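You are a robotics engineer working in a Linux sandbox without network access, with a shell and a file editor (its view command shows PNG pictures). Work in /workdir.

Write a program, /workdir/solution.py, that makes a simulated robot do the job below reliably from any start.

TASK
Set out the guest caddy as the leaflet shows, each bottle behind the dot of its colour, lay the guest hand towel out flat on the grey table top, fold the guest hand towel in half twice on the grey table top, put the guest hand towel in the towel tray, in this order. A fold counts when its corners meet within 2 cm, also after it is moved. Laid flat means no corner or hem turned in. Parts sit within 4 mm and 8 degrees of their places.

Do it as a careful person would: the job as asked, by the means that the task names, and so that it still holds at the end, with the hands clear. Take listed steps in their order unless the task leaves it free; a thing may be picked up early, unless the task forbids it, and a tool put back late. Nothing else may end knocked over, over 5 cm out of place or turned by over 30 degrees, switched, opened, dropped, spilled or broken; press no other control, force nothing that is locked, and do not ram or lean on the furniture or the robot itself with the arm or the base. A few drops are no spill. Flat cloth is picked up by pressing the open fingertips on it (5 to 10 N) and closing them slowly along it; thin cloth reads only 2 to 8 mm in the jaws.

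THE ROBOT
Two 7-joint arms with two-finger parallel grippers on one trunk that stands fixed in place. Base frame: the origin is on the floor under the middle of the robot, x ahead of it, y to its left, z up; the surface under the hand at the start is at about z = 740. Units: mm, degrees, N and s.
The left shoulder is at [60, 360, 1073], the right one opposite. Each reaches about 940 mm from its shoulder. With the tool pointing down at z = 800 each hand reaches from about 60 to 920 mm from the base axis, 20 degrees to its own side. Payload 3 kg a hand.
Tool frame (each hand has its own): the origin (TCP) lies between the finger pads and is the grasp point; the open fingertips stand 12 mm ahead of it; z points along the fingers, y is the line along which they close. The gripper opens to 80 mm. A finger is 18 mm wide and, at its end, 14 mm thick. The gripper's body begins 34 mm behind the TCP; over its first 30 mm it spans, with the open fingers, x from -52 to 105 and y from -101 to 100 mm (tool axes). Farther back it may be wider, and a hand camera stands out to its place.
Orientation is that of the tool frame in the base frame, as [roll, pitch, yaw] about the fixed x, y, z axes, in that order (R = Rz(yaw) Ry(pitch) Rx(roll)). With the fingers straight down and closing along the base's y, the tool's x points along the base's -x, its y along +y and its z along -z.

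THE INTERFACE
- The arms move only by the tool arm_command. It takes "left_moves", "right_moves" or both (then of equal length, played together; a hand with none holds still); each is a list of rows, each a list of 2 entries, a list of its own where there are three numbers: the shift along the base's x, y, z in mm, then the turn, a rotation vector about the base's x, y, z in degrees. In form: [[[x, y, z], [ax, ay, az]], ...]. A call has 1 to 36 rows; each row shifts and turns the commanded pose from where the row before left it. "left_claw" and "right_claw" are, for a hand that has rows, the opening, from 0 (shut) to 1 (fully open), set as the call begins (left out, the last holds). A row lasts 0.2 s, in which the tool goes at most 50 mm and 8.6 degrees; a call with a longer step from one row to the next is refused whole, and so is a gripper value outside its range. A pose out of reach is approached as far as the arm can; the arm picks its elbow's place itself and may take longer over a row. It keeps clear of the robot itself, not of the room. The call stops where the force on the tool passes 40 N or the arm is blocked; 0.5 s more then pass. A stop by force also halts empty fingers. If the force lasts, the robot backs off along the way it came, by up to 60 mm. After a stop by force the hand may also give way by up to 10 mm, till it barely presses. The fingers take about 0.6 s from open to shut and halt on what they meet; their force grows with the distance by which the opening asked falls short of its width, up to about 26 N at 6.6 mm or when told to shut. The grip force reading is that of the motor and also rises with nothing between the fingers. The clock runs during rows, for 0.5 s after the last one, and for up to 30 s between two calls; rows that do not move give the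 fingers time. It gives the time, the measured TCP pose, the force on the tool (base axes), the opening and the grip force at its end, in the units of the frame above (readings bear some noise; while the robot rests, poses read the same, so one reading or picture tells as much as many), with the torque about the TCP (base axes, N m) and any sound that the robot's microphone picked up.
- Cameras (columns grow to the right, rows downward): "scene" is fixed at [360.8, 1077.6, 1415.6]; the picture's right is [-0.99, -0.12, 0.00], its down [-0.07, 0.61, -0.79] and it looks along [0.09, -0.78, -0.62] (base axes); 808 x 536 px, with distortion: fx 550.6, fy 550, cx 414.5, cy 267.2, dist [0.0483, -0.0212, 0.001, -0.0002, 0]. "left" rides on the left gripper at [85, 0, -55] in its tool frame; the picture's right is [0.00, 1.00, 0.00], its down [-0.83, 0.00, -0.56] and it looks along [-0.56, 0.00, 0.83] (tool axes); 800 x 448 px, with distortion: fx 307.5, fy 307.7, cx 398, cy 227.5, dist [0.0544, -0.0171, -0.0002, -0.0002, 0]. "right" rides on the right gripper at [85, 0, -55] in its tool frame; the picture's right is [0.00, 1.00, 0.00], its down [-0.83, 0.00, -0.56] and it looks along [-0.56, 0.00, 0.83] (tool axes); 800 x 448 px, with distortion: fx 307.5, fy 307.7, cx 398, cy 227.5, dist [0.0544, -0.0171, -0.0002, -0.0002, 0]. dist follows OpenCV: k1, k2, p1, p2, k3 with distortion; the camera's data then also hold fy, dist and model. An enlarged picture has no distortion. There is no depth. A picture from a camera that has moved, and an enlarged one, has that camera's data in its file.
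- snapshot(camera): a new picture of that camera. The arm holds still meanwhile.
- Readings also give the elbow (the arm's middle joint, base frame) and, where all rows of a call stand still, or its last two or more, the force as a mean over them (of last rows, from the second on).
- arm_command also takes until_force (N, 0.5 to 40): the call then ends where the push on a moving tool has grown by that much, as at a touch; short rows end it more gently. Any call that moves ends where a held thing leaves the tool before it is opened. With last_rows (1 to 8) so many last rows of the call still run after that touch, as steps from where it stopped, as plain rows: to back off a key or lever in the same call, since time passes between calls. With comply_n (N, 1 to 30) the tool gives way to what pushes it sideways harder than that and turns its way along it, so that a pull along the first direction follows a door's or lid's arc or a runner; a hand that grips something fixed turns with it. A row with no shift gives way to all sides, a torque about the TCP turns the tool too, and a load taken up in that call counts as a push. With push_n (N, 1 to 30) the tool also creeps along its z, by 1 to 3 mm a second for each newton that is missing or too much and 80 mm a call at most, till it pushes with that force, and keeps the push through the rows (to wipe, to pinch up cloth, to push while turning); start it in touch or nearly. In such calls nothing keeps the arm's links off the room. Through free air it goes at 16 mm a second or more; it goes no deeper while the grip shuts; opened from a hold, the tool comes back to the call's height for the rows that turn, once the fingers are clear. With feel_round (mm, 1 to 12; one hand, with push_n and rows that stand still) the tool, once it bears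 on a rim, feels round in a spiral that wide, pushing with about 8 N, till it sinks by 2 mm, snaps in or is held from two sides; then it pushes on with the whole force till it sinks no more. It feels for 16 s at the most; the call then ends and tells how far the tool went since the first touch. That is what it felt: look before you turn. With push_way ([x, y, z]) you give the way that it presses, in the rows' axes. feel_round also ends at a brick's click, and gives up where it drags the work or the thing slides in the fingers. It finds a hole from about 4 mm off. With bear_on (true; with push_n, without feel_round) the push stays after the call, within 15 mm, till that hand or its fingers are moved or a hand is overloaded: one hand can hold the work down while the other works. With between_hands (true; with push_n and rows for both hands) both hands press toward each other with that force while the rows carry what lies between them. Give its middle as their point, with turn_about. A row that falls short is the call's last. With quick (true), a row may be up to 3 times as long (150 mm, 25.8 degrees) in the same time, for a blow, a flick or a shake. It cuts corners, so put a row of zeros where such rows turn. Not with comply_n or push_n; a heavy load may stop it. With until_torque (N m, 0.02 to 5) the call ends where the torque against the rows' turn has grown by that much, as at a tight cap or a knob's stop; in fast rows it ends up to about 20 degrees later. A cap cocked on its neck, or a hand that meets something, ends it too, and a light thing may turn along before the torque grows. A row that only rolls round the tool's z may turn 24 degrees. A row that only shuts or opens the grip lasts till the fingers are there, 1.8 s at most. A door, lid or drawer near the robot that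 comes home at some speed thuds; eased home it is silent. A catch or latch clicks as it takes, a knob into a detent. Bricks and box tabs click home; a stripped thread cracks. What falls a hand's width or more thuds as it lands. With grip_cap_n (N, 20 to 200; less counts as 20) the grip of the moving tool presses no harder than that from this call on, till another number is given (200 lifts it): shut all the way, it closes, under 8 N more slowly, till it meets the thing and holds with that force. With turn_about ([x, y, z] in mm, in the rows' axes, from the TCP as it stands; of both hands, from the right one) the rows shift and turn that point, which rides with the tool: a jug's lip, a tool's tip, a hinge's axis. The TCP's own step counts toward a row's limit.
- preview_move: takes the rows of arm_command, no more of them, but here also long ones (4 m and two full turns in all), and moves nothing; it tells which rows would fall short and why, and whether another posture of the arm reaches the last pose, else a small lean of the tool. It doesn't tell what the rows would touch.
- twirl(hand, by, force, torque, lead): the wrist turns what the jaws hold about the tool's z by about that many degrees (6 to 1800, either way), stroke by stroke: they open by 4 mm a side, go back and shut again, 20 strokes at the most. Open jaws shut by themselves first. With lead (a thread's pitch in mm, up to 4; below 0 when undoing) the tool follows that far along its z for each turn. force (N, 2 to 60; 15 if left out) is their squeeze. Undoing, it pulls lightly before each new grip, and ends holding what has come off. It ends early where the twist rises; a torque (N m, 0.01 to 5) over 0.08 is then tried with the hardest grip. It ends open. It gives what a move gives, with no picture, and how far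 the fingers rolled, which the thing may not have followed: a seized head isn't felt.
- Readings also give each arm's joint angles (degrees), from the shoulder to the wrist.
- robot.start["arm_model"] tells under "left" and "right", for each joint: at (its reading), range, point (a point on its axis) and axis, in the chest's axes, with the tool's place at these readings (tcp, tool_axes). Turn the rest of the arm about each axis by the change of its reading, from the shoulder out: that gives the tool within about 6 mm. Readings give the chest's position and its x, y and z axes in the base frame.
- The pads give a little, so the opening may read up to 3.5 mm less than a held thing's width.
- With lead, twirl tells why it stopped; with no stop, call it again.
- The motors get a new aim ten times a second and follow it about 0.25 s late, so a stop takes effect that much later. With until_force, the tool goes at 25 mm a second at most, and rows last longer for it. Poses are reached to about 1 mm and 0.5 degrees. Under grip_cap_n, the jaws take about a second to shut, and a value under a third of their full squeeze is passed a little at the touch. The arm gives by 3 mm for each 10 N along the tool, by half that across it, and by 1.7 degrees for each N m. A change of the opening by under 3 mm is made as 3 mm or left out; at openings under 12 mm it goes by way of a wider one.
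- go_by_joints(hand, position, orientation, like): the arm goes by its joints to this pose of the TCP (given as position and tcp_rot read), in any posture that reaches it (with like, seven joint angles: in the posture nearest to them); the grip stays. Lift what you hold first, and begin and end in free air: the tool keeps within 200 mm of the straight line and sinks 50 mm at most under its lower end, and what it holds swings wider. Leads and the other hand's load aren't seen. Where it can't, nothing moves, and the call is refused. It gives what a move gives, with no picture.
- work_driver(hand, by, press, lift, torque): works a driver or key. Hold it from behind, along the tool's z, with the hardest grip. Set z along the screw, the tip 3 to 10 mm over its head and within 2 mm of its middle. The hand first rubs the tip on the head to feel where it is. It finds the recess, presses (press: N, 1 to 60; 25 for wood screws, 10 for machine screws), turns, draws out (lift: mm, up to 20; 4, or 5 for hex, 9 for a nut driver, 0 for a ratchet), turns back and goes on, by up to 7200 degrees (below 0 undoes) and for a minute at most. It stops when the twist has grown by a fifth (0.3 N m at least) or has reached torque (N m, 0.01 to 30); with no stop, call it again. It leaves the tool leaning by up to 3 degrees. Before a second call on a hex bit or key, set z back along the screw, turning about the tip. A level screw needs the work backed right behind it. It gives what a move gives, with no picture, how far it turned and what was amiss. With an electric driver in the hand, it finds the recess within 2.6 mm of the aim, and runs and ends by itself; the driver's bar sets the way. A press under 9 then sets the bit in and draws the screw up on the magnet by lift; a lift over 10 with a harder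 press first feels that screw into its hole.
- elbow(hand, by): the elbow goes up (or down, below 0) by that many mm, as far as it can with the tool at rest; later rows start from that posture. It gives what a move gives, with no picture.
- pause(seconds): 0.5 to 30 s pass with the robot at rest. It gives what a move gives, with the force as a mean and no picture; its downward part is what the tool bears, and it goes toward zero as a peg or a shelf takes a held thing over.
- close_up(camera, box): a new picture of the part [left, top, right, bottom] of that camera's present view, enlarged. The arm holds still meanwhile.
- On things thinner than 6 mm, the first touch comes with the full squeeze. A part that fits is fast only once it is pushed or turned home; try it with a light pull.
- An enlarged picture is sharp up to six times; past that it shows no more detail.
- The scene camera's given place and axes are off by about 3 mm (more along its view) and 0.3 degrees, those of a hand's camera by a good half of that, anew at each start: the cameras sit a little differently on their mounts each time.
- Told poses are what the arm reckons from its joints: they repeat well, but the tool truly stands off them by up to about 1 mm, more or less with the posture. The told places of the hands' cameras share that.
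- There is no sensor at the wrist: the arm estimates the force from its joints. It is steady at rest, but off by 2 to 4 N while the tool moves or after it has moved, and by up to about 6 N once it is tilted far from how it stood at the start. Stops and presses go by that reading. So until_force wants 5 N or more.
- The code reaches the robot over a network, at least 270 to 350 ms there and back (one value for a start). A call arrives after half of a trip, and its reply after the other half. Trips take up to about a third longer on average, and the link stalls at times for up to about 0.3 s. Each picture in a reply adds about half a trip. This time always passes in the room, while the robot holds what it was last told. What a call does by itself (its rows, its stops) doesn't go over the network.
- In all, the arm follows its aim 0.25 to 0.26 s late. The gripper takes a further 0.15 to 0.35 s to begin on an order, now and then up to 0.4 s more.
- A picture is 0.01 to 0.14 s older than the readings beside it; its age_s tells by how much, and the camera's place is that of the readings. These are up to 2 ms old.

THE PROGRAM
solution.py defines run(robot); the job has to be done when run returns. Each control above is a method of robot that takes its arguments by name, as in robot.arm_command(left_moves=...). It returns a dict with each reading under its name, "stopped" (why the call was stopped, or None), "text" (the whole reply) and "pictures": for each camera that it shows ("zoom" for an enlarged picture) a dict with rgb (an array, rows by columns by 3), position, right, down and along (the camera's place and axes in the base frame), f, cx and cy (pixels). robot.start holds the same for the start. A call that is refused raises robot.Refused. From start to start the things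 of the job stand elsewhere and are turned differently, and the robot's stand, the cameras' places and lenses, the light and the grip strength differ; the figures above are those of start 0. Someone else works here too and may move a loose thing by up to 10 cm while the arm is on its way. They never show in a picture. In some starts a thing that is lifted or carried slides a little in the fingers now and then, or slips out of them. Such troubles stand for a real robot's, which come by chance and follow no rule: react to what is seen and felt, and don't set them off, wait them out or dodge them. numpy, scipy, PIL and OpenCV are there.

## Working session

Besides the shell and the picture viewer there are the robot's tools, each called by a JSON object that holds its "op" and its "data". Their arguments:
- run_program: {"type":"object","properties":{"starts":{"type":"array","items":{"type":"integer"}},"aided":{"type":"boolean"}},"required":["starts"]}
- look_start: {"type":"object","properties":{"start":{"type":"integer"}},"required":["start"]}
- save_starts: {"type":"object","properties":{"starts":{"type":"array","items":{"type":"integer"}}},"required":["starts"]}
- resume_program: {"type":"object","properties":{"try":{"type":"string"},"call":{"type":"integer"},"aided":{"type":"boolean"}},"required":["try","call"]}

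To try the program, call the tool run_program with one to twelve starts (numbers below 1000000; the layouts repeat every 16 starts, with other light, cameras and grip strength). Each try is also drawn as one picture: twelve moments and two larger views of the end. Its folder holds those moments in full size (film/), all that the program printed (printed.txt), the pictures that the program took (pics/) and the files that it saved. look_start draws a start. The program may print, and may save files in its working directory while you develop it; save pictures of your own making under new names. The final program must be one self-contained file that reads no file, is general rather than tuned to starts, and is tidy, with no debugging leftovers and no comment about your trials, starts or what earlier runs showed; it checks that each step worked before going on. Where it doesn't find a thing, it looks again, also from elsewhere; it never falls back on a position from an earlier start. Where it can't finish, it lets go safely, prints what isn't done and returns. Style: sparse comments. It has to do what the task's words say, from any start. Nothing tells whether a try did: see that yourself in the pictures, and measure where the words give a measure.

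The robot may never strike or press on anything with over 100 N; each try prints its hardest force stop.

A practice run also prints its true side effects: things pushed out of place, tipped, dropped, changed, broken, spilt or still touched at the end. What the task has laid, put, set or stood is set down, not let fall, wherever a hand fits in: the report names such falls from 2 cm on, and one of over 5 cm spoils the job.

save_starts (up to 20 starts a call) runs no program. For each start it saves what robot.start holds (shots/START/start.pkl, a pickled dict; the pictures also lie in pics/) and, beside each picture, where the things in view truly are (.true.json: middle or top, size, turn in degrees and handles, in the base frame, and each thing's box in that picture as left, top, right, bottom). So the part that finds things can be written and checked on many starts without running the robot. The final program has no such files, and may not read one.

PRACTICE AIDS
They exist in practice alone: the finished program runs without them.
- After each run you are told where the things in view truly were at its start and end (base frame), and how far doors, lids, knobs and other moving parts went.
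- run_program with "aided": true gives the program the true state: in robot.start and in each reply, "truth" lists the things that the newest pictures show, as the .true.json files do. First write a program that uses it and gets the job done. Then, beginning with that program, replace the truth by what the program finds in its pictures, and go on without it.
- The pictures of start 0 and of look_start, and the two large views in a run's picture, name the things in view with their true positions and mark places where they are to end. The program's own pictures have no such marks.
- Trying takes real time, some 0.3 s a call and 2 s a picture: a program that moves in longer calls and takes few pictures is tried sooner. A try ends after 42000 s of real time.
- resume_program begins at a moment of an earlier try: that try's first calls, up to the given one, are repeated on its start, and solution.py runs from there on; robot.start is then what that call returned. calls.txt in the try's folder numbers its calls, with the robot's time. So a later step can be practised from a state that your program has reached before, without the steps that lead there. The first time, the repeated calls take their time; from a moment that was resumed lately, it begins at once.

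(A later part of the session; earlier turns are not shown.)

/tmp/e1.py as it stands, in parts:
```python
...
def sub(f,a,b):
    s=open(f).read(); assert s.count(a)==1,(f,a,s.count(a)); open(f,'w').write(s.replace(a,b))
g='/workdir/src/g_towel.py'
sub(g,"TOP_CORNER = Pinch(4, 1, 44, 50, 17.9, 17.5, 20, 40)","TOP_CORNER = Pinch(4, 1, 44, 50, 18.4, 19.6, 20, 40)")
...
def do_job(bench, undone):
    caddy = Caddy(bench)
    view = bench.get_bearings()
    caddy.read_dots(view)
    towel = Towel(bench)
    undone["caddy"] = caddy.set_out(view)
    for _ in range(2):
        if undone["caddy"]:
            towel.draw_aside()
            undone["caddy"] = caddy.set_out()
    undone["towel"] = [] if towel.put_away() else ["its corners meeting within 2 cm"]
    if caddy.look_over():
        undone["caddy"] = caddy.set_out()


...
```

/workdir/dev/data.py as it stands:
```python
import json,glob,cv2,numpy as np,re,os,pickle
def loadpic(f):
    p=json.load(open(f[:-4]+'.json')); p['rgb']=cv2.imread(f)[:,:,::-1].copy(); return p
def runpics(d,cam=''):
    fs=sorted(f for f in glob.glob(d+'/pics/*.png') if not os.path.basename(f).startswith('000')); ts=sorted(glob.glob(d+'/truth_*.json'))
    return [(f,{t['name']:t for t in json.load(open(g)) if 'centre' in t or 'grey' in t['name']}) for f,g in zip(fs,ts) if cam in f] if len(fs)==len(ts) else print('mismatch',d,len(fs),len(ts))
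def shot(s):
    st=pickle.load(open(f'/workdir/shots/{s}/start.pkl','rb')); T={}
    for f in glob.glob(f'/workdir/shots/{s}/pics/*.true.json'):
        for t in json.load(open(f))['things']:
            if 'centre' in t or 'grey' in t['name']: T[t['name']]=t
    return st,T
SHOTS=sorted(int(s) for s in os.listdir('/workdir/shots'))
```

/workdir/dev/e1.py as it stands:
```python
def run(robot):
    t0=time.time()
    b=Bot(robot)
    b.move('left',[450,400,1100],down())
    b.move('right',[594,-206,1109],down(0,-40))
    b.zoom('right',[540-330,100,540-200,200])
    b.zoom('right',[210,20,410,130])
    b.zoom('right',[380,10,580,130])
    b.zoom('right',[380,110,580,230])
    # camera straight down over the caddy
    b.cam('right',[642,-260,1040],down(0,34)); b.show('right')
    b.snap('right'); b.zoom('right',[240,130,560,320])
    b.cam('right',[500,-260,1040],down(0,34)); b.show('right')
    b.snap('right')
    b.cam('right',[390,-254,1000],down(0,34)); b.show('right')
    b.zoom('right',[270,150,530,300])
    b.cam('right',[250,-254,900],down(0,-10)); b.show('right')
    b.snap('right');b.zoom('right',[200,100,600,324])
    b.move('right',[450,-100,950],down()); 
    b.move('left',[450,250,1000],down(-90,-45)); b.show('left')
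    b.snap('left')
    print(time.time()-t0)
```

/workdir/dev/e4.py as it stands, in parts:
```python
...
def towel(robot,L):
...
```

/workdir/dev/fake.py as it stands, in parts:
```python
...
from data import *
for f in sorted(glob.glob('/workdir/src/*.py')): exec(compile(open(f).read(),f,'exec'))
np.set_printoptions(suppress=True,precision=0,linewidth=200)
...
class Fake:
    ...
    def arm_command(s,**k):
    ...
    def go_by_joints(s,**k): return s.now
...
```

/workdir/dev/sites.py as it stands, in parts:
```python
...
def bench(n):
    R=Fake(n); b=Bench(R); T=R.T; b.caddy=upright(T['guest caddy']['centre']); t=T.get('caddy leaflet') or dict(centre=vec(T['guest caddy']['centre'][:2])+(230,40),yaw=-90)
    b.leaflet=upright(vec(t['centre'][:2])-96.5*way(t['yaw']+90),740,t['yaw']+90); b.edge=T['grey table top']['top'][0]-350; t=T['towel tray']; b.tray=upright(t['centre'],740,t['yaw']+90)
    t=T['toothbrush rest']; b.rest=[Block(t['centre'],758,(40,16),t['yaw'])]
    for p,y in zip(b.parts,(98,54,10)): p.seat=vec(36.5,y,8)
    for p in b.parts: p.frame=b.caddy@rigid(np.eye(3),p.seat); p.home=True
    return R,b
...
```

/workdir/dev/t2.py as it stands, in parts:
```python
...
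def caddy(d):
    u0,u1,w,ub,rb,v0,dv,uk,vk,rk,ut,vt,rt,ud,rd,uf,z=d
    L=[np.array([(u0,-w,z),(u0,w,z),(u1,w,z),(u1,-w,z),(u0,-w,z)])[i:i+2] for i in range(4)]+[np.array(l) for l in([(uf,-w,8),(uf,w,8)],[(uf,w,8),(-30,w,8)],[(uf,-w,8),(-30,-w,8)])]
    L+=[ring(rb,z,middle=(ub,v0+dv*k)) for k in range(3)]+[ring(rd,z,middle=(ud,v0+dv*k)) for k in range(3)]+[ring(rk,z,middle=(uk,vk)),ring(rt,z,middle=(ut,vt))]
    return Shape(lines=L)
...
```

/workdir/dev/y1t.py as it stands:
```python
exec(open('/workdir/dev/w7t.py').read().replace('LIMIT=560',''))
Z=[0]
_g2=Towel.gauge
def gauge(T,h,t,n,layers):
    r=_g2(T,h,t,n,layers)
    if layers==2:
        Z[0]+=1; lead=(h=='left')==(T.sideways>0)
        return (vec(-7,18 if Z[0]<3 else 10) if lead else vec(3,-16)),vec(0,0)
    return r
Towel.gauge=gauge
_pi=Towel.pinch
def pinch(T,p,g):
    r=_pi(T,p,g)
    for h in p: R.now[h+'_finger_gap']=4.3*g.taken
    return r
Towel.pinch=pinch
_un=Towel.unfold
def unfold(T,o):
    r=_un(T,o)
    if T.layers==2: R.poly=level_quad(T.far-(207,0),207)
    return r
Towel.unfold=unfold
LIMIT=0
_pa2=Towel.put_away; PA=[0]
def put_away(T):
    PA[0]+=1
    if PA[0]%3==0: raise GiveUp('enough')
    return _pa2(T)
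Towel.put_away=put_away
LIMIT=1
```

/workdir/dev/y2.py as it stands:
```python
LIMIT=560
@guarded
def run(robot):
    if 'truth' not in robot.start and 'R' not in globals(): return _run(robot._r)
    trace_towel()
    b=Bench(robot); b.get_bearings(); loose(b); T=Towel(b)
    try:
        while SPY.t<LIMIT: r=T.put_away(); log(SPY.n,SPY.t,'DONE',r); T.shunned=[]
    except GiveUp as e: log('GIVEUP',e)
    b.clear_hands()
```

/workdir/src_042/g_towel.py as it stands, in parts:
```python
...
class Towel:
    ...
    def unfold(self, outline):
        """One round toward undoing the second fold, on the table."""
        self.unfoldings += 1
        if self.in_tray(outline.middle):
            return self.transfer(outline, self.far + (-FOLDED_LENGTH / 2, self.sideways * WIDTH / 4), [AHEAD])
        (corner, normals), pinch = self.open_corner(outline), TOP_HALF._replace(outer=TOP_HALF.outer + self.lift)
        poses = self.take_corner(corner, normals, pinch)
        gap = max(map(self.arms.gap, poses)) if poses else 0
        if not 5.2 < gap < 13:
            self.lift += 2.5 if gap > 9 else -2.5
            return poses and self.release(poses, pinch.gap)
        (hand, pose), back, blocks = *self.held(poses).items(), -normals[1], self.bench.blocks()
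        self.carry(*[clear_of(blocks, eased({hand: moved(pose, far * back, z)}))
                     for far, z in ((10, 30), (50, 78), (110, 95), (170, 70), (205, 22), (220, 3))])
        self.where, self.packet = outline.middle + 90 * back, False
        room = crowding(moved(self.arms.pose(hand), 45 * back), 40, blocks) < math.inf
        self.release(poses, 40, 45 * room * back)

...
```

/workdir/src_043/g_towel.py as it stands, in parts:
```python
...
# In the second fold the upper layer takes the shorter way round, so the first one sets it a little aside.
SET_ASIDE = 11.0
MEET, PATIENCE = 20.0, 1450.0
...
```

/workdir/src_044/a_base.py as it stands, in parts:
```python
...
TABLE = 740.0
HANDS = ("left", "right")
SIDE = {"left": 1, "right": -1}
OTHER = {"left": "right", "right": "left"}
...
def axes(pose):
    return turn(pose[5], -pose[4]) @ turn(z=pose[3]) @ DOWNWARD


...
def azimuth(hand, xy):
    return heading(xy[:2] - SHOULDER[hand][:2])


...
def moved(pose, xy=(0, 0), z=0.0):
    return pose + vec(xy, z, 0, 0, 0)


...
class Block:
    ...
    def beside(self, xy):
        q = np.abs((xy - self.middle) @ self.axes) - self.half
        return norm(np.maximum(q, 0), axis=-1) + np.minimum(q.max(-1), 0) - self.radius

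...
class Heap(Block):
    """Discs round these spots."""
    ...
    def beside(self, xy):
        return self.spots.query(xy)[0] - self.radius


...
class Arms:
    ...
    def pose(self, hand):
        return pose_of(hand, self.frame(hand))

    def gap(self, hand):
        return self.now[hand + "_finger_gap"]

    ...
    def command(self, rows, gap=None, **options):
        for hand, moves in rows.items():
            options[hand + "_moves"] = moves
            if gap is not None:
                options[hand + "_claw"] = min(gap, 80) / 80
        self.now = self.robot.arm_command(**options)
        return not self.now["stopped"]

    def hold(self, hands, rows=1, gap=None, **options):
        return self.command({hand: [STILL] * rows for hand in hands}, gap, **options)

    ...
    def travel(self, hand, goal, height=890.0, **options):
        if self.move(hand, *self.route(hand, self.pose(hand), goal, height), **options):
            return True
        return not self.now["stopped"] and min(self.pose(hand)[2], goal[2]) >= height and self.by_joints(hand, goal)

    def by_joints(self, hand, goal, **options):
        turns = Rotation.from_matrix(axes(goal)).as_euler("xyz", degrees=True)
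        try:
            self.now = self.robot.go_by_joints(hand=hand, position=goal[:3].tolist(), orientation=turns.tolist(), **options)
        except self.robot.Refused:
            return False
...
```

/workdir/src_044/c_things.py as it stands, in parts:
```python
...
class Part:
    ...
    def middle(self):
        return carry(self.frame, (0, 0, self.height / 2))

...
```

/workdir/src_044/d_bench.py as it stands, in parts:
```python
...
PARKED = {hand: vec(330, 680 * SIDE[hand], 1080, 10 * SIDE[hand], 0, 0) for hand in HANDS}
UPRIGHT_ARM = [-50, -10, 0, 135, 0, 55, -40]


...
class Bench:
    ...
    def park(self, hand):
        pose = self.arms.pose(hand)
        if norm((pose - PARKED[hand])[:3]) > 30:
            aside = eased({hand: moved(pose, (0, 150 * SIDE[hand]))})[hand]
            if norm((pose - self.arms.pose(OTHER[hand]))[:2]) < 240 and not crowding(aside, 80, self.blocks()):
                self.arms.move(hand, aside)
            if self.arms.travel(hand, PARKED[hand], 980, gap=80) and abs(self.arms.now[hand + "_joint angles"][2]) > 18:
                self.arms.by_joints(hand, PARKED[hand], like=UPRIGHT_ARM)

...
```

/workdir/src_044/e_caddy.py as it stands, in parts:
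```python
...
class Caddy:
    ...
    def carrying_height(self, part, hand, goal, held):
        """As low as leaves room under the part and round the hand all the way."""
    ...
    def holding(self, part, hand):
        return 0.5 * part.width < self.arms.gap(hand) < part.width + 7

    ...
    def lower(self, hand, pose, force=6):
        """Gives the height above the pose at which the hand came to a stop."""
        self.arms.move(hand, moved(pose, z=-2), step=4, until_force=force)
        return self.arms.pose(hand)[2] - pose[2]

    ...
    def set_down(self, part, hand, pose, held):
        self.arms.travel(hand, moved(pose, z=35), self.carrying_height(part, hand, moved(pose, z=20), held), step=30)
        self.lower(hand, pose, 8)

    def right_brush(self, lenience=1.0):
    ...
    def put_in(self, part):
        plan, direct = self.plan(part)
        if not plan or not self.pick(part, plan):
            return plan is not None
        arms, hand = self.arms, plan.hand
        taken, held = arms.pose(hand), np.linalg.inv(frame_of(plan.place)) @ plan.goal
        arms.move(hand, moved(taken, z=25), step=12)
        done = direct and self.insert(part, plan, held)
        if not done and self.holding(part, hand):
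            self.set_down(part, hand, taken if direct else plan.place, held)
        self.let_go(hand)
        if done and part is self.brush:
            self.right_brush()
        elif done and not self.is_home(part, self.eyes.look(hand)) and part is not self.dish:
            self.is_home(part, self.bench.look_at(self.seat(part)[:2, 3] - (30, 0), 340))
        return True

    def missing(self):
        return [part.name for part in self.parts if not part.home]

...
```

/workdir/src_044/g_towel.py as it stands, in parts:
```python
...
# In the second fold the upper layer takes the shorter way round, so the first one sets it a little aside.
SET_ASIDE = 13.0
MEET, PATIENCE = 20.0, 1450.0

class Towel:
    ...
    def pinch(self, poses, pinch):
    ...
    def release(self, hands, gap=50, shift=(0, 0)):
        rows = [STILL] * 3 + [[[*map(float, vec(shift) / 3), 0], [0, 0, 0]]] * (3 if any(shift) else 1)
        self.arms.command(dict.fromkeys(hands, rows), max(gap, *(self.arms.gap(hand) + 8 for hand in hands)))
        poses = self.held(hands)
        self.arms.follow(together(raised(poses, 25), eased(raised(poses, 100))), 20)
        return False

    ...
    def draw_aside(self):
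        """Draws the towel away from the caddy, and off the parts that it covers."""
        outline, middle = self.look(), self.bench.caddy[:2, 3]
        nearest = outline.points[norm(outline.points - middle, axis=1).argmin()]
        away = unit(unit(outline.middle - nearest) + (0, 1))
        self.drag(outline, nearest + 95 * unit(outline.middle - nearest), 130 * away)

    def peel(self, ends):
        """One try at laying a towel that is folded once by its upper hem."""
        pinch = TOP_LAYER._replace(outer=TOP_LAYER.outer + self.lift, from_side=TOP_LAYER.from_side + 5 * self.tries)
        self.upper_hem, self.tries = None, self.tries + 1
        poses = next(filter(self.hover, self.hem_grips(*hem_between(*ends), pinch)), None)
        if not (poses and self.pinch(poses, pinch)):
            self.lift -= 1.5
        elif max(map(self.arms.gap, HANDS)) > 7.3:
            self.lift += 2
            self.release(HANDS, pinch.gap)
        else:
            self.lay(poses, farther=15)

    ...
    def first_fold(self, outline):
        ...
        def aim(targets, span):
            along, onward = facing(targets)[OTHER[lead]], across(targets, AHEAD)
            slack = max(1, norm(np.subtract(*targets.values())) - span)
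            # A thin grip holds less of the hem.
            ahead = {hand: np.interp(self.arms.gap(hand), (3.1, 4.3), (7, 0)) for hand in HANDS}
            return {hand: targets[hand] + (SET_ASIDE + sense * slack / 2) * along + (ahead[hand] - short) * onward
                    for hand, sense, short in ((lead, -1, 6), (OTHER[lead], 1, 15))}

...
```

```bash
cd /workdir; cat > /tmp/e45.py <<'E'
exec(open('/tmp/e1.py').read().split("g='/workdir")[0])
a,d,e,g,h=('/workdir/src/'+n+'.py' for n in ('a_base','d_bench','e_caddy','g_towel','h_main'))
sub(g,'SET_ASIDE = 13.0','SET_ASIDE = 11.0')
sub(g,'((lead, -1, 6), (OTHER[lead], 1, 15))','((lead, -1, 8), (OTHER[lead], 1, 19))')
sub(g,'''            self.lift += 2
            self.release(HANDS, pinch.gap)''','''            self.lift += 2.5
            self.release(HANDS, pinch.gap)''')
sub(g,'MEET, PATIENCE = 20.0, 1450.0','MEET, PATIENCE = 20.0, 2200.0')
sub(a,'''        self.now = self.robot.arm_command(**options)
''','''        self.now = self.robot.arm_command(**options)
        if "left the tool" in (self.now["stopped"] or ""):
            # Only once the fingers have come to rest does their gap tell whether they are empty.
            self.now = {**self.robot.pause(seconds=1.5), "stopped": self.now["stopped"]}
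''')
sub(a,'''        return not self.now["stopped"] and min(self.pose(hand)[2], goal[2]) >= height and self.by_joints(hand, goal)

    def by_joints(self, hand, goal, **options):
        turns = Rotation.from_matrix(axes(goal)).as_euler("xyz", degrees=True)
        try:
            self.now = self.robot.go_by_joints(hand=hand, position=goal[:3].tolist(), orientation=turns.tolist(), **options)
''','''        aloft = min(self.pose(hand)[2], goal[2]) >= min(height, TABLE + 130)
        return not self.now["stopped"] and aloft and self.by_joints(hand, goal)

    def by_joints(self, hand, goal):
        """Goes there in the posture nearest to the one with the elbow up."""
        turns, inward = Rotation.from_matrix(axes(goal)).as_euler("xyz", degrees=True), -SIDE[hand] * azimuth(hand, goal)
        try:
            self.now = self.robot.go_by_joints(hand=hand, position=goal[:3].tolist(), orientation=turns.tolist(),
                                               like=[inward, -10, 0, 135, 0, 55, inward + SIDE[hand] * float(goal[3])])
''')
sub(d,'UPRIGHT_ARM = [-50, -10, 0, 135, 0, 55, -40]\n','')
sub(d,'self.arms.by_joints(hand, PARKED[hand], like=UPRIGHT_ARM)','self.arms.by_joints(hand, PARKED[hand])')
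sub(e,'return 0.5 * part.width < self.arms.gap(hand)','return max(0.5 * part.width, part.width - 12) < self.arms.gap(hand)')
sub(e,'''        self.arms.travel(hand, moved(pose, z=35), self.carrying_height(part, hand, moved(pose, z=20), held), step=30)
        self.lower(hand, pose, 8)
''','''        for _ in range(2):
            height = self.carrying_height(part, hand, moved(pose, z=20), held)
            if self.arms.travel(hand, moved(pose, z=35), height, step=30) or not self.holding(part, hand):
                break
        if self.holding(part, hand):
            self.lower(hand, pose, 8)
''')
sub(e,'''        plan, direct = self.plan(part)
        if not plan or''','''        plan, direct = self.plan(part)
        if not plan and part.spread > part.width + 10:
            part.spread = part.width + 10
            plan, direct = self.plan(part)
        if not plan or''')
sub(e,'''    def missing(self):
''','''    def under_cloth(self):
        """True if the towel may lie on a missing part, or in the way to it."""
        cloth = Heap(self.bench.cloth, TABLE + 20, 9)
        return any(part.frame is None or cloth.beside(part.middle()[:2]) < 130 for part in self.parts if not part.home)

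    def missing(self):
''')
sub(h,'''        if undone["caddy"]:
            towel.draw_aside()''','''        if caddy.under_cloth():
            towel.draw_aside()''')
E
cp -r src src_044 2>/dev/null; python /tmp/e45.py; grep -n "def \|class " dev/fake.py | head -40; grep -n "pause" dev/fake*.py; grep -h "left the tool" runs/04*/log.txt | sed -E 's/.*\): //' | sort | uniq -c
```

```text
8:def truthframe(t):
12:class Fake:
13:    class Refused(Exception): pass
14:    def __init__(s,n):
17:    def frame(s,h): return rigid(Rotation.from_euler('xyz',s.now[h+'_tcp_rot'],degrees=True).as_matrix(),s.now[h+'_position'])
18:    def arm_command(s,**k):
35:    def go_by_joints(s,**k): return s.now
36:    def preview_move(s,**k): return {'text':'every row is in reach'}
37:    def snapshot(s,camera):
49:    def fit(shape,F,views,fr,about=None):
53:    def search(shape,views,spots,z,rots,fr,least=0,tries=0):
61:    def plan(p):
     33 the held thing left the tool; the commanded pose is now the measured one
```

```bash
cd /workdir; for s in 258 261 262; do echo == $s; grep -vE "PREVIEW|plan ->|hems" runs/044_start$s/log.txt | cut -c1-200 | head -42; done
```

```text
== 258
8 12.3 plan green bottle -> [Plan(0 right [ 455. -272.  804.    0.    0.    0.] [ 677. -262.  812.    0.    0.    0.]) True]   
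34 60.0 is_home green bottle . -> True [0.72, 0.66] T[679.0, -262.0] z748.0 tilt0 yaw-75.0 seat[ 677.6 -262.5] 
34 60.0 put_in green bottle -> True [0.72, 0.79, 0.69, 0.8, 0.69]  
37 63.1 plan yellow bottle -> [Plan(2 right [ 502. -356.  804.   90.    0.    0.] [ 677. -306.  812.   90.    0.    0.]) True]   
63 106.9 is_home yellow bottle . -> True [0.76, 0.63] T[679.0, -306.0] z748.0 tilt0 yaw-74.0 seat[ 677.5 -306.4] 
63 106.9 put_in yellow bottle -> True [0.76, 0.52, 0.54, 0.47, 0.46]  
66 111.6 plan pink bottle -> [Plan(2 right [ 626. -190.  804.   90.    0.    0.] [ 677. -350.  812.   90.    0.    0.]) True]   
91 154.9 is_home pink bottle . -> True [0.67, 0.66] T[679.0, -350.0] z748.0 tilt0 yaw151.0 seat[ 677.9 -350.2] 
91 154.9 put_in pink bottle -> True [0.75, 0.7, 0.78, 0.71, 0.56]  
94 159.8 plan beaker -> [Plan(1 right [ 404. -535.  810.   45.    0.    0.] [ 671. -406.  818.   45.    0.    0.]) True]   
96 164.3 put_in beaker -> True [0.17]  
101 170.8 plan beaker -> [Plan(1 right [ 469. -564.  810.   45.    0.    0.] [ 670. -406.  818.   45.    0.    0.]) True]   
  STOP 111 190.3 stopped in row 4 (right hand): the held thing left the tool; the commanded pose is now the measured one
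  STOP 114 195.9 stopped in row 10 (right hand): the force on the tool changed by as much as was asked; the commanded pose now lies on the row's line, as far along as the tool g
117 209.7 put_in beaker -> True [0.74, 0.19, 0.22, 0.2, 0.19]  
135 333.5 plan toothbrush -> [Plan(6 right [ 401. -464.  758.   92.   -1.   15.] [ 677. -461.  899.   90.    0.  -75.]) True]   
138 351.7 put_in toothbrush -> True [0.2]  
143 361.2 plan toothbrush -> [Plan(6 right [ 400. -452.  758.   91.   -0.   16.] [ 677. -461.  899.   90.    0.  -75.]) True]   
  STOP 144 396.5 stopped in row 16 (right hand): the force on the tool passed its limit at 59 N (the readings are from after the stop); the commanded pose is now the measured on
145 396.5 put_in toothbrush -> True [0.18, 0.23]  
150 404.5 plan toothbrush -> [Plan(15 right [ 410. -453.  761.  101.   -4.   20.] [ 677. -453.  899.   90.    0.  -75.]) True]   
181 503.2 see_brush_in_hole -> F[ 678.  -462.9  748. ][ 0.2 -0.7 -2.6] [0.5] true[-1. -1.] z748.0 tilt0 yaw-3 caddy[642.0, -360.0] est[ 641. -361.] 
181 503.2 put_in toothbrush -> True [0.76, 0.83, 0.0, 0.17, 0.75]  
186 511.5 plan soap dish -> [Plan(65 right [ 458. -119.  761.   78.    2.   10.] [ 602. -254.  769.    0.   10.    0.]) True]   
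  STOP 208 564.7 stopped in row 2 (right hand): the force on the tool changed by as much as was asked; the commanded pose now lies on the row's line, as far along as the tool go
212 570.1 is_home soap dish . -> True [0.52, 0.81] T[605.0, -294.0] z748.0 tilt0 yaw90.0 seat[ 603.2 -293.6] 
212 570.1 put_in soap dish -> True [0.66, 0.67, 0.47, 0.65, 0.45]  
217 575.9 plan soap -> [Plan(43 right [ 520. -475.  763.    8.   10.    1.] [ 601. -294.  778.    0.   10.    0.]) True]   
239 618.7 is_home soap . -> True [0.53, 0.9] T[605.0, -294.0] z753.0 tilt0 yaw90.0 seat[ 603.2 -292.2] 
239 618.7 put_in soap -> True [0.83, 0.85, 0.47, 0.84, 0.38]  
251 693.0 set_out -> [beaker] [0.73, 0.72, 0.72, 0.72, 0.84]  cpu298
254 733.2 look a0.31 [187, 193, 199, 241] [[572, -74, 743], [634, 3, 743], [595, 107, 743], [361, 25, 748]] 0.31 814.0
  STOP 259 752.1 stopped in row 20 (left hand): the force on the tool changed by as much as was asked; the commanded pose now lies on the row's line, as far along as the tool go
261 757.9 pleat -> True  [19.4] [[523, -42, 763, 0, 0, 0]] 
265 766.3 drag -> True   
265 766.3 draw_aside -> None [0.43]  
277 841.0 set_out -> [beaker] [0.69, 0.39, 0.24, 0.38, 0.26]  cpu82
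280 881.4 look a0.32 False [[556, 63, 743], [629, 110, 743], [555, 226, 743], [328, 70, 751]] 0.32 812.0
  STOP 285 899.3 stopped in row 20 (left hand): the force on the tool changed by as much as was asked; the commanded pose now lies on the row's line, as far along as the tool go
287 904.9 pleat -> True  [13.6] [[489, 101, 766, 0, 0, 0]] 
291 917.8 drag -> True   
291 917.8 draw_aside -> None [0.61]  
== 261
8 12.1 plan green bottle -> [Plan(0 right [ 490. -516.  804.    0.    0.    0.] [ 727. -463.  812.   -0.    0.    0.]) True]   
30 53.2 is_home green bottle . -> True [0.68, 0.6] T[728.0, -461.0] z748.0 tilt0 yaw-79.0 seat[ 727.5 -461.9] 
30 53.2 put_in green bottle -> True [0.67, 0.68, 0.62, 0.71, 0.54]  
33 56.8 plan yellow bottle -> [Plan(7 right [ 550. -568.  806.   60.    6.   10.] [ 727. -507.  814.   60.    6.   10.]) True]   
57 95.0 is_home yellow bottle . -> True [0.74, 0.59] T[729.0, -506.0] z748.0 tilt0 yaw-55.0 seat[ 728.  -506.2] 
57 95.0 put_in yellow bottle -> True [0.71, 0.67, 0.61, 0.67, 0.61]  
60 99.2 plan pink bottle -> [Plan(8 right [ 559. -480.  806.   60.    6.   10.] [ 727. -551.  814.   60.    6.   10.]) True]   
  STOP 70 118.8 stopped in row 9 (right hand): the held thing left the tool; the commanded pose is now the measured one
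73 123.7 put_in pink bottle -> True [0.7]  
78 129.7 plan pink bottle -> [Plan(103 right [ 488. -629.  758.   99.   -4.   23.] [ 725. -553.  827. -120.   34.   58.]) True]   
  STOP 83 142.7 stopped in row 1 (right hand): the held thing left the tool; the commanded pose is now the measured one
  STOP 97 167.8 stopped in row 9 (right hand): the force on the tool changed by as much as was asked; the commanded pose now lies on the row's line, as far along as the tool go
101 172.7 is_home pink bottle . -> True [0.73, 0.65] T[728.0, -549.0] z748.0 tilt0 yaw42.0 seat[ 727.6 -548.6] 
101 172.7 put_in pink bottle -> True [0.76, 0.77, 0.74, 0.8, 0.7]  
104 179.3 plan beaker -> [Plan(1 right [ 616. -749.  810.   45.    0.    0.] [ 721. -607.  818.   45.    0.    0.]) True]   
  STOP 122 208.8 stopped in row 9 (right hand): the force on the tool changed by as much as was asked; the commanded pose now lies on the row's line, as far along as the tool go
126 213.5 is_home beaker . -> True [0.55, 0.62] T[722.0, -607.0] z748.0 tilt0 yaw58.0 seat[ 721.9 -606.3] 
126 213.5 put_in beaker -> True [0.71, 0.62, 0.47, 0.63, 0.47]  
129 217.1 plan toothbrush -> [Plan(6 right [ 434. -640.  758.   88.    0.   15.] [ 727. -662.  899.   90.   -0.  -75.]) True]   
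160 283.5 see_brush_in_hole -> F[ 729.1 -662.3  748. ][ 0.5 -0.6  0.9] [0.5] true[-1. -1.] z748.0 tilt0 yaw2 caddy[692.0, -560.0] est[ 692.7 -560.3] 
160 283.5 put_in toothbrush -> True [0.48, 0.86, 0.0, 0.28, 0.68]  
163 288.1 plan soap dish -> [Plan(44 right [ 433. -398.  761.   42.    7.    7.] [ 653. -455.  769.   -0.   10.   -0.]) True]   
  STOP 182 324.2 stopped in row 2 (right hand): the force on the tool changed by as much as was asked; the commanded pose now lies on the row's line, as far along as the tool go
186 329.3 is_home soap dish . -> True [0.54, 0.77] T[656.0, -495.0] z748.0 tilt0 yaw-90.0 seat[ 653.5 -493.8] 
186 329.3 put_in soap dish -> True [0.67, 0.63, 0.44, 0.13, 0.1]  
189 332.3 plan soap -> [Plan(49 right [ 627. -355.  763.  -69.    4.   -9.] [ 652. -495.  778.    0.   10.    0.]) True]   
  STOP 208 364.1 stopped in row 5 (right hand): the force on the tool changed by as much as was asked; the commanded pose now lies on the row's line, as far along as the tool go
212 368.4 is_home soap . -> True [0.48, 0.83] T[655.0, -495.0] z753.0 tilt0 yaw-89.0 seat[ 653.7 -494.2] 
212 368.4 put_in soap -> True [0.77, 0.79, 0.48, 0.81, 0.41]  
216 376.0 see_brush_in_hole -> F[ 728.7 -662.1  748. ][ 0.1 -0.5  1.6] [0.5] true[-1.  0.] z748.0 tilt0 yaw2 caddy[692.0, -560.0] est[ 692.  -560.2] 
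216 376.0 look_over -> None [0.54, 0.59, 0.58, 0.62, 0.65]  
216 376.0 set_out -> [] [0.71, 0.65, 0.65, 0.65, 0.79]  cpu14
217 376.0 choose_site -> None  [ 423.  -226.2] [ 623.  -226.2] -1 edge 387 cpu2
219 383.4 look a0.32 [189, 194, 200, 241] [[618, -229, 743], [684, -155, 743], [655, -57, 743], [412, -122, 750]] 0.31 812.0
  STOP 225 409.5 stopped in row 20 (left hand): the force on the tool changed by as much as was asked; the commanded pose now lies on the row's line, as far along as the tool go
227 415.7 pleat -> True  [10.2] [[545, -152, 764, -180, 0, -1]] 
232 425.4 drag -> True   
235 436.6 look a0.30 [197, 153, 220, 238] [[678, -286, 743], [732, -202, 743], [687, -112, 743], [472, -188, 751]] 0.3 811.0
right hand would fall short: row 6 (row 6: the arm would meet the other arm; short by 22.0 mm and 0.
right hand would fall short: row 6 (row 6: the arm would meet the other arm; short by 43.0 mm and 0.
right hand would fall short: row 6 (row 6: the arm would meet the other arm; short by 43.0 mm and 0.
249 465.4 pinch -> True  L1/1 d34 gap[4.7, 5.0] [([4.7, 2.5], 4), ([6.9, 4.6], 4)] pitch[-6, 24] at[[665, -129], [488, -187]] 
== 262
8 11.2 plan green bottle -> [Plan(1 right [ 525. -348.  804.  -45.    0.    0.] [ 726. -263.  812.  -45.    0.    0.]) True]   
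33 57.9 is_home green bottle . -> True [0.62, 0.61] T[729.0, -262.0] z748.0 tilt0 yaw-116.0 seat[ 727.2 -260.1] 
33 57.9 put_in green bottle -> True [0.75, 0.72, 0.51, 0.7, 0.51]  
36 61.5 plan yellow bottle -> [Plan(2 right [ 570. -422.  804.   90.    0.    0.] [ 726. -306.  812.   90.    0.    0.]) True]   
  STOP 52 92.0 stopped in row 9 (right hand): the force on the tool changed by as much as was asked; the commanded pose now lies on the row's line, as far along as the tool go
56 97.6 is_home yellow bottle . -> True [0.74, 0.65] T[729.0, -306.0] z748.0 tilt0 yaw-62.0 seat[ 729.5 -308.1] 
56 97.6 put_in yellow bottle -> True [0.76, 0.69, 0.64, 0.68, 0.62]  
59 102.4 plan pink bottle -> [Plan(2 right [ 542. -260.  804.   90.    0.    0.] [ 726. -350.  812.   90.    0.    0.]) True]   
  STOP 74 131.4 stopped in row 9 (right hand): the force on the tool changed by as much as was asked; the commanded pose now lies on the row's line, as far along as the tool go
78 136.6 is_home pink bottle . -> True [0.67, 0.61] T[728.0, -350.0] z748.0 tilt0 yaw-115.0 seat[ 729.9 -351.9] 
78 136.6 put_in pink bottle -> True [0.79, 0.62, 0.57, 0.61, 0.54]  
81 141.5 plan beaker -> [Plan(1 right [ 483. -513.  810.   45.    0.    0.] [ 720. -406.  818.   45.    0.    0.]) True]   
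  STOP 92 163.5 stopped in row 3 (right hand): the held thing left the tool; the commanded pose is now the measured one
97 182.2 put_in beaker -> True [0.76, 0.19, 0.22, 0.24, 0.18]  
111 223.8 plan beaker -> [None False]   cpu4
111 223.8 put_in beaker -> False   cpu4
114 244.3 plan toothbrush -> [Plan(7 right [ 467. -435.  758.   98.   -2.   15.] [ 727. -461.  899.   90.    0.  -75.]) True]   
  STOP 139 303.5 stopped in row 9 (right hand): the force on the tool changed by as much as was asked; the commanded pose now lies on the row's line, as far along as the tool go
144 311.8 see_brush_in_hole -> F[ 730.2 -464.9  748. ][-0.4 -0.3  5.4] [0.56] true[-1.  0.] z748.0 tilt0 yaw4 caddy[692.0, -360.0] est[ 693.2 -362.9] 
144 311.8 put_in toothbrush -> True [0.76, 0.86, 0.0, 0.0, 0.7]  
147 316.5 plan soap dish -> [Plan(46 right [ 463. -199.  761.   96.   -1.   10.] [ 651. -254.  769.    0.   10.    0.]) True]   
  STOP 166 357.4 stopped in row 2 (right hand): the force on the tool changed by as much as was asked; the commanded pose now lies on the row's line, as far along as the tool go
170 363.0 is_home soap dish . -> True [0.43, 0.43, 0.32, 0.22, 0.66] T[655.0, -294.0] z748.0 tilt0 yaw91.0 seat[ 652.4 -293.4] 
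170 363.0 put_in soap dish -> True [0.72, 0.67, 0.5, 0.72, 0.46]  
173 366.6 plan soap -> [Plan(46 right [ 609. -580.  763.  -59.    5.   -9.] [ 650. -293.  778.    0.   10.    0.]) True]   
  STOP 192 400.6 stopped in row 5 (right hand): the force on the tool changed by as much as was asked; the commanded pose now lies on the row's line, as far along as the tool go
  STOP 199 410.2 stopped in row 5 (right hand): the force on the tool changed by as much as was asked; the commanded pose now lies on the row's line, as far along as the tool go
  STOP 205 418.4 stopped in row 4 (right hand): the force on the tool changed by as much as was asked; the commanded pose now lies on the row's line, as far along as the tool go
213 429.6 is_home soap . -> True [0.45, 0.45, 0.38, 0.17, 0.83] T[653.0, -290.0] z753.0 tilt0 yaw-91.0 seat[ 652.3 -291.2] 
213 429.6 put_in soap -> True [0.81, 0.77, 0.41, 0.41, 0.15]  cpu3
221 433.9 plan beaker -> [None False]   cpu4
221 433.9 put_in beaker -> False   cpu4
221 433.9 set_out -> [beaker] [0.73, 0.71, 0.71, 0.71, 0.84]  cpu63
223 444.3 look a0.30 [183, 181, 198, 234] [[569, -44, 743], [658, 7, 743], [660, 98, 743], [413, 118, 752]] 0.3 809.0
  STOP 229 465.6 stopped in row 18 (left hand): the force on the tool changed by as much as was asked; the commanded pose now lies on the row's line, as far along as the tool go
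231 472.0 pleat -> True  [9.3] [[545, 29, 771, 0, 0, 0]] 
235 481.0 drag -> True   
235 481.0 draw_aside -> None [0.39]  
244 488.9 plan beaker -> [None False]   cpu4
244 488.9 put_in beaker -> False   cpu4
244 488.9 set_out -> [beaker] [0.63, 0.63]  cpu4
246 498.6 look a0.39 [181, 284, 157, 271] [[542, -2, 743], [703, 31, 743], [627, 170, 743], [394, 223, 752]] 0.4 794.0
```

```bash
cd /workdir/dev; (timeout 500 python faketowel.py w0.py,w8.py,y2.py,y1t.py 1 -v 2>&1 | tail -12 | cut -c1-200) & (timeout 500 python fake.py 3 2>&1 | tail -8 | cut -c1-200); wait; cd ..; bash dev/mk.sh w0 w8
```

```text
3
   toothbrush False (83, 'right', array([ 344., -256.,  766.,   55.,   -9.,  -12.]), array([436., -88., 755.,  60.,  -8., -13.])) 2
  => [] 276
309  gauge l 4 ([-2, -22], [1, 1]) truth low..top [[9, 4, 3]]
309 0.0 INSP tray [3, 23] [[-206, 0, 3], [-206, -152, 3], [0, -152, 3]] 256 [197, 146, 197, 147]
BAD ['take_corner', 'pinch', 'pinch'] left [777.9 385.  786.2 -10.2   0.2   1.1] 635 33
318 0.0 pinch -> True  L4/1 d44 gap[11] [([22.8, 23.9], 0)] pitch[0] at[[778, 385]] 
BAD ['square_up', 'square_up', 'carry'] left [773.7 361.9 782.6 -10.2   0.2   1.1] 631 35
323 0.0 look a0.23 [197, 146, 197, 147] [[790, 274, 743], [816, 423, 743], [613, 459, 743], [587, 310, 743]] 1 750
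324  gauge l 4 ([-2, -14], [1, 1]) truth low..top [[10, 4, 3]]
324 0.0 INSP tray [3, 15] [[-206, 0, 3], [-206, -152, 3], [0, -152, 3]] 256 [197, 146, 197, 147]
324 0.0 TRAY True 14.7 [[-206, 0, 3], [-206, -152, 3], [0, -152, 3]] 256
324 0.0 DONE True
GIVEUP enough
  t 994
2571 solution.py
```

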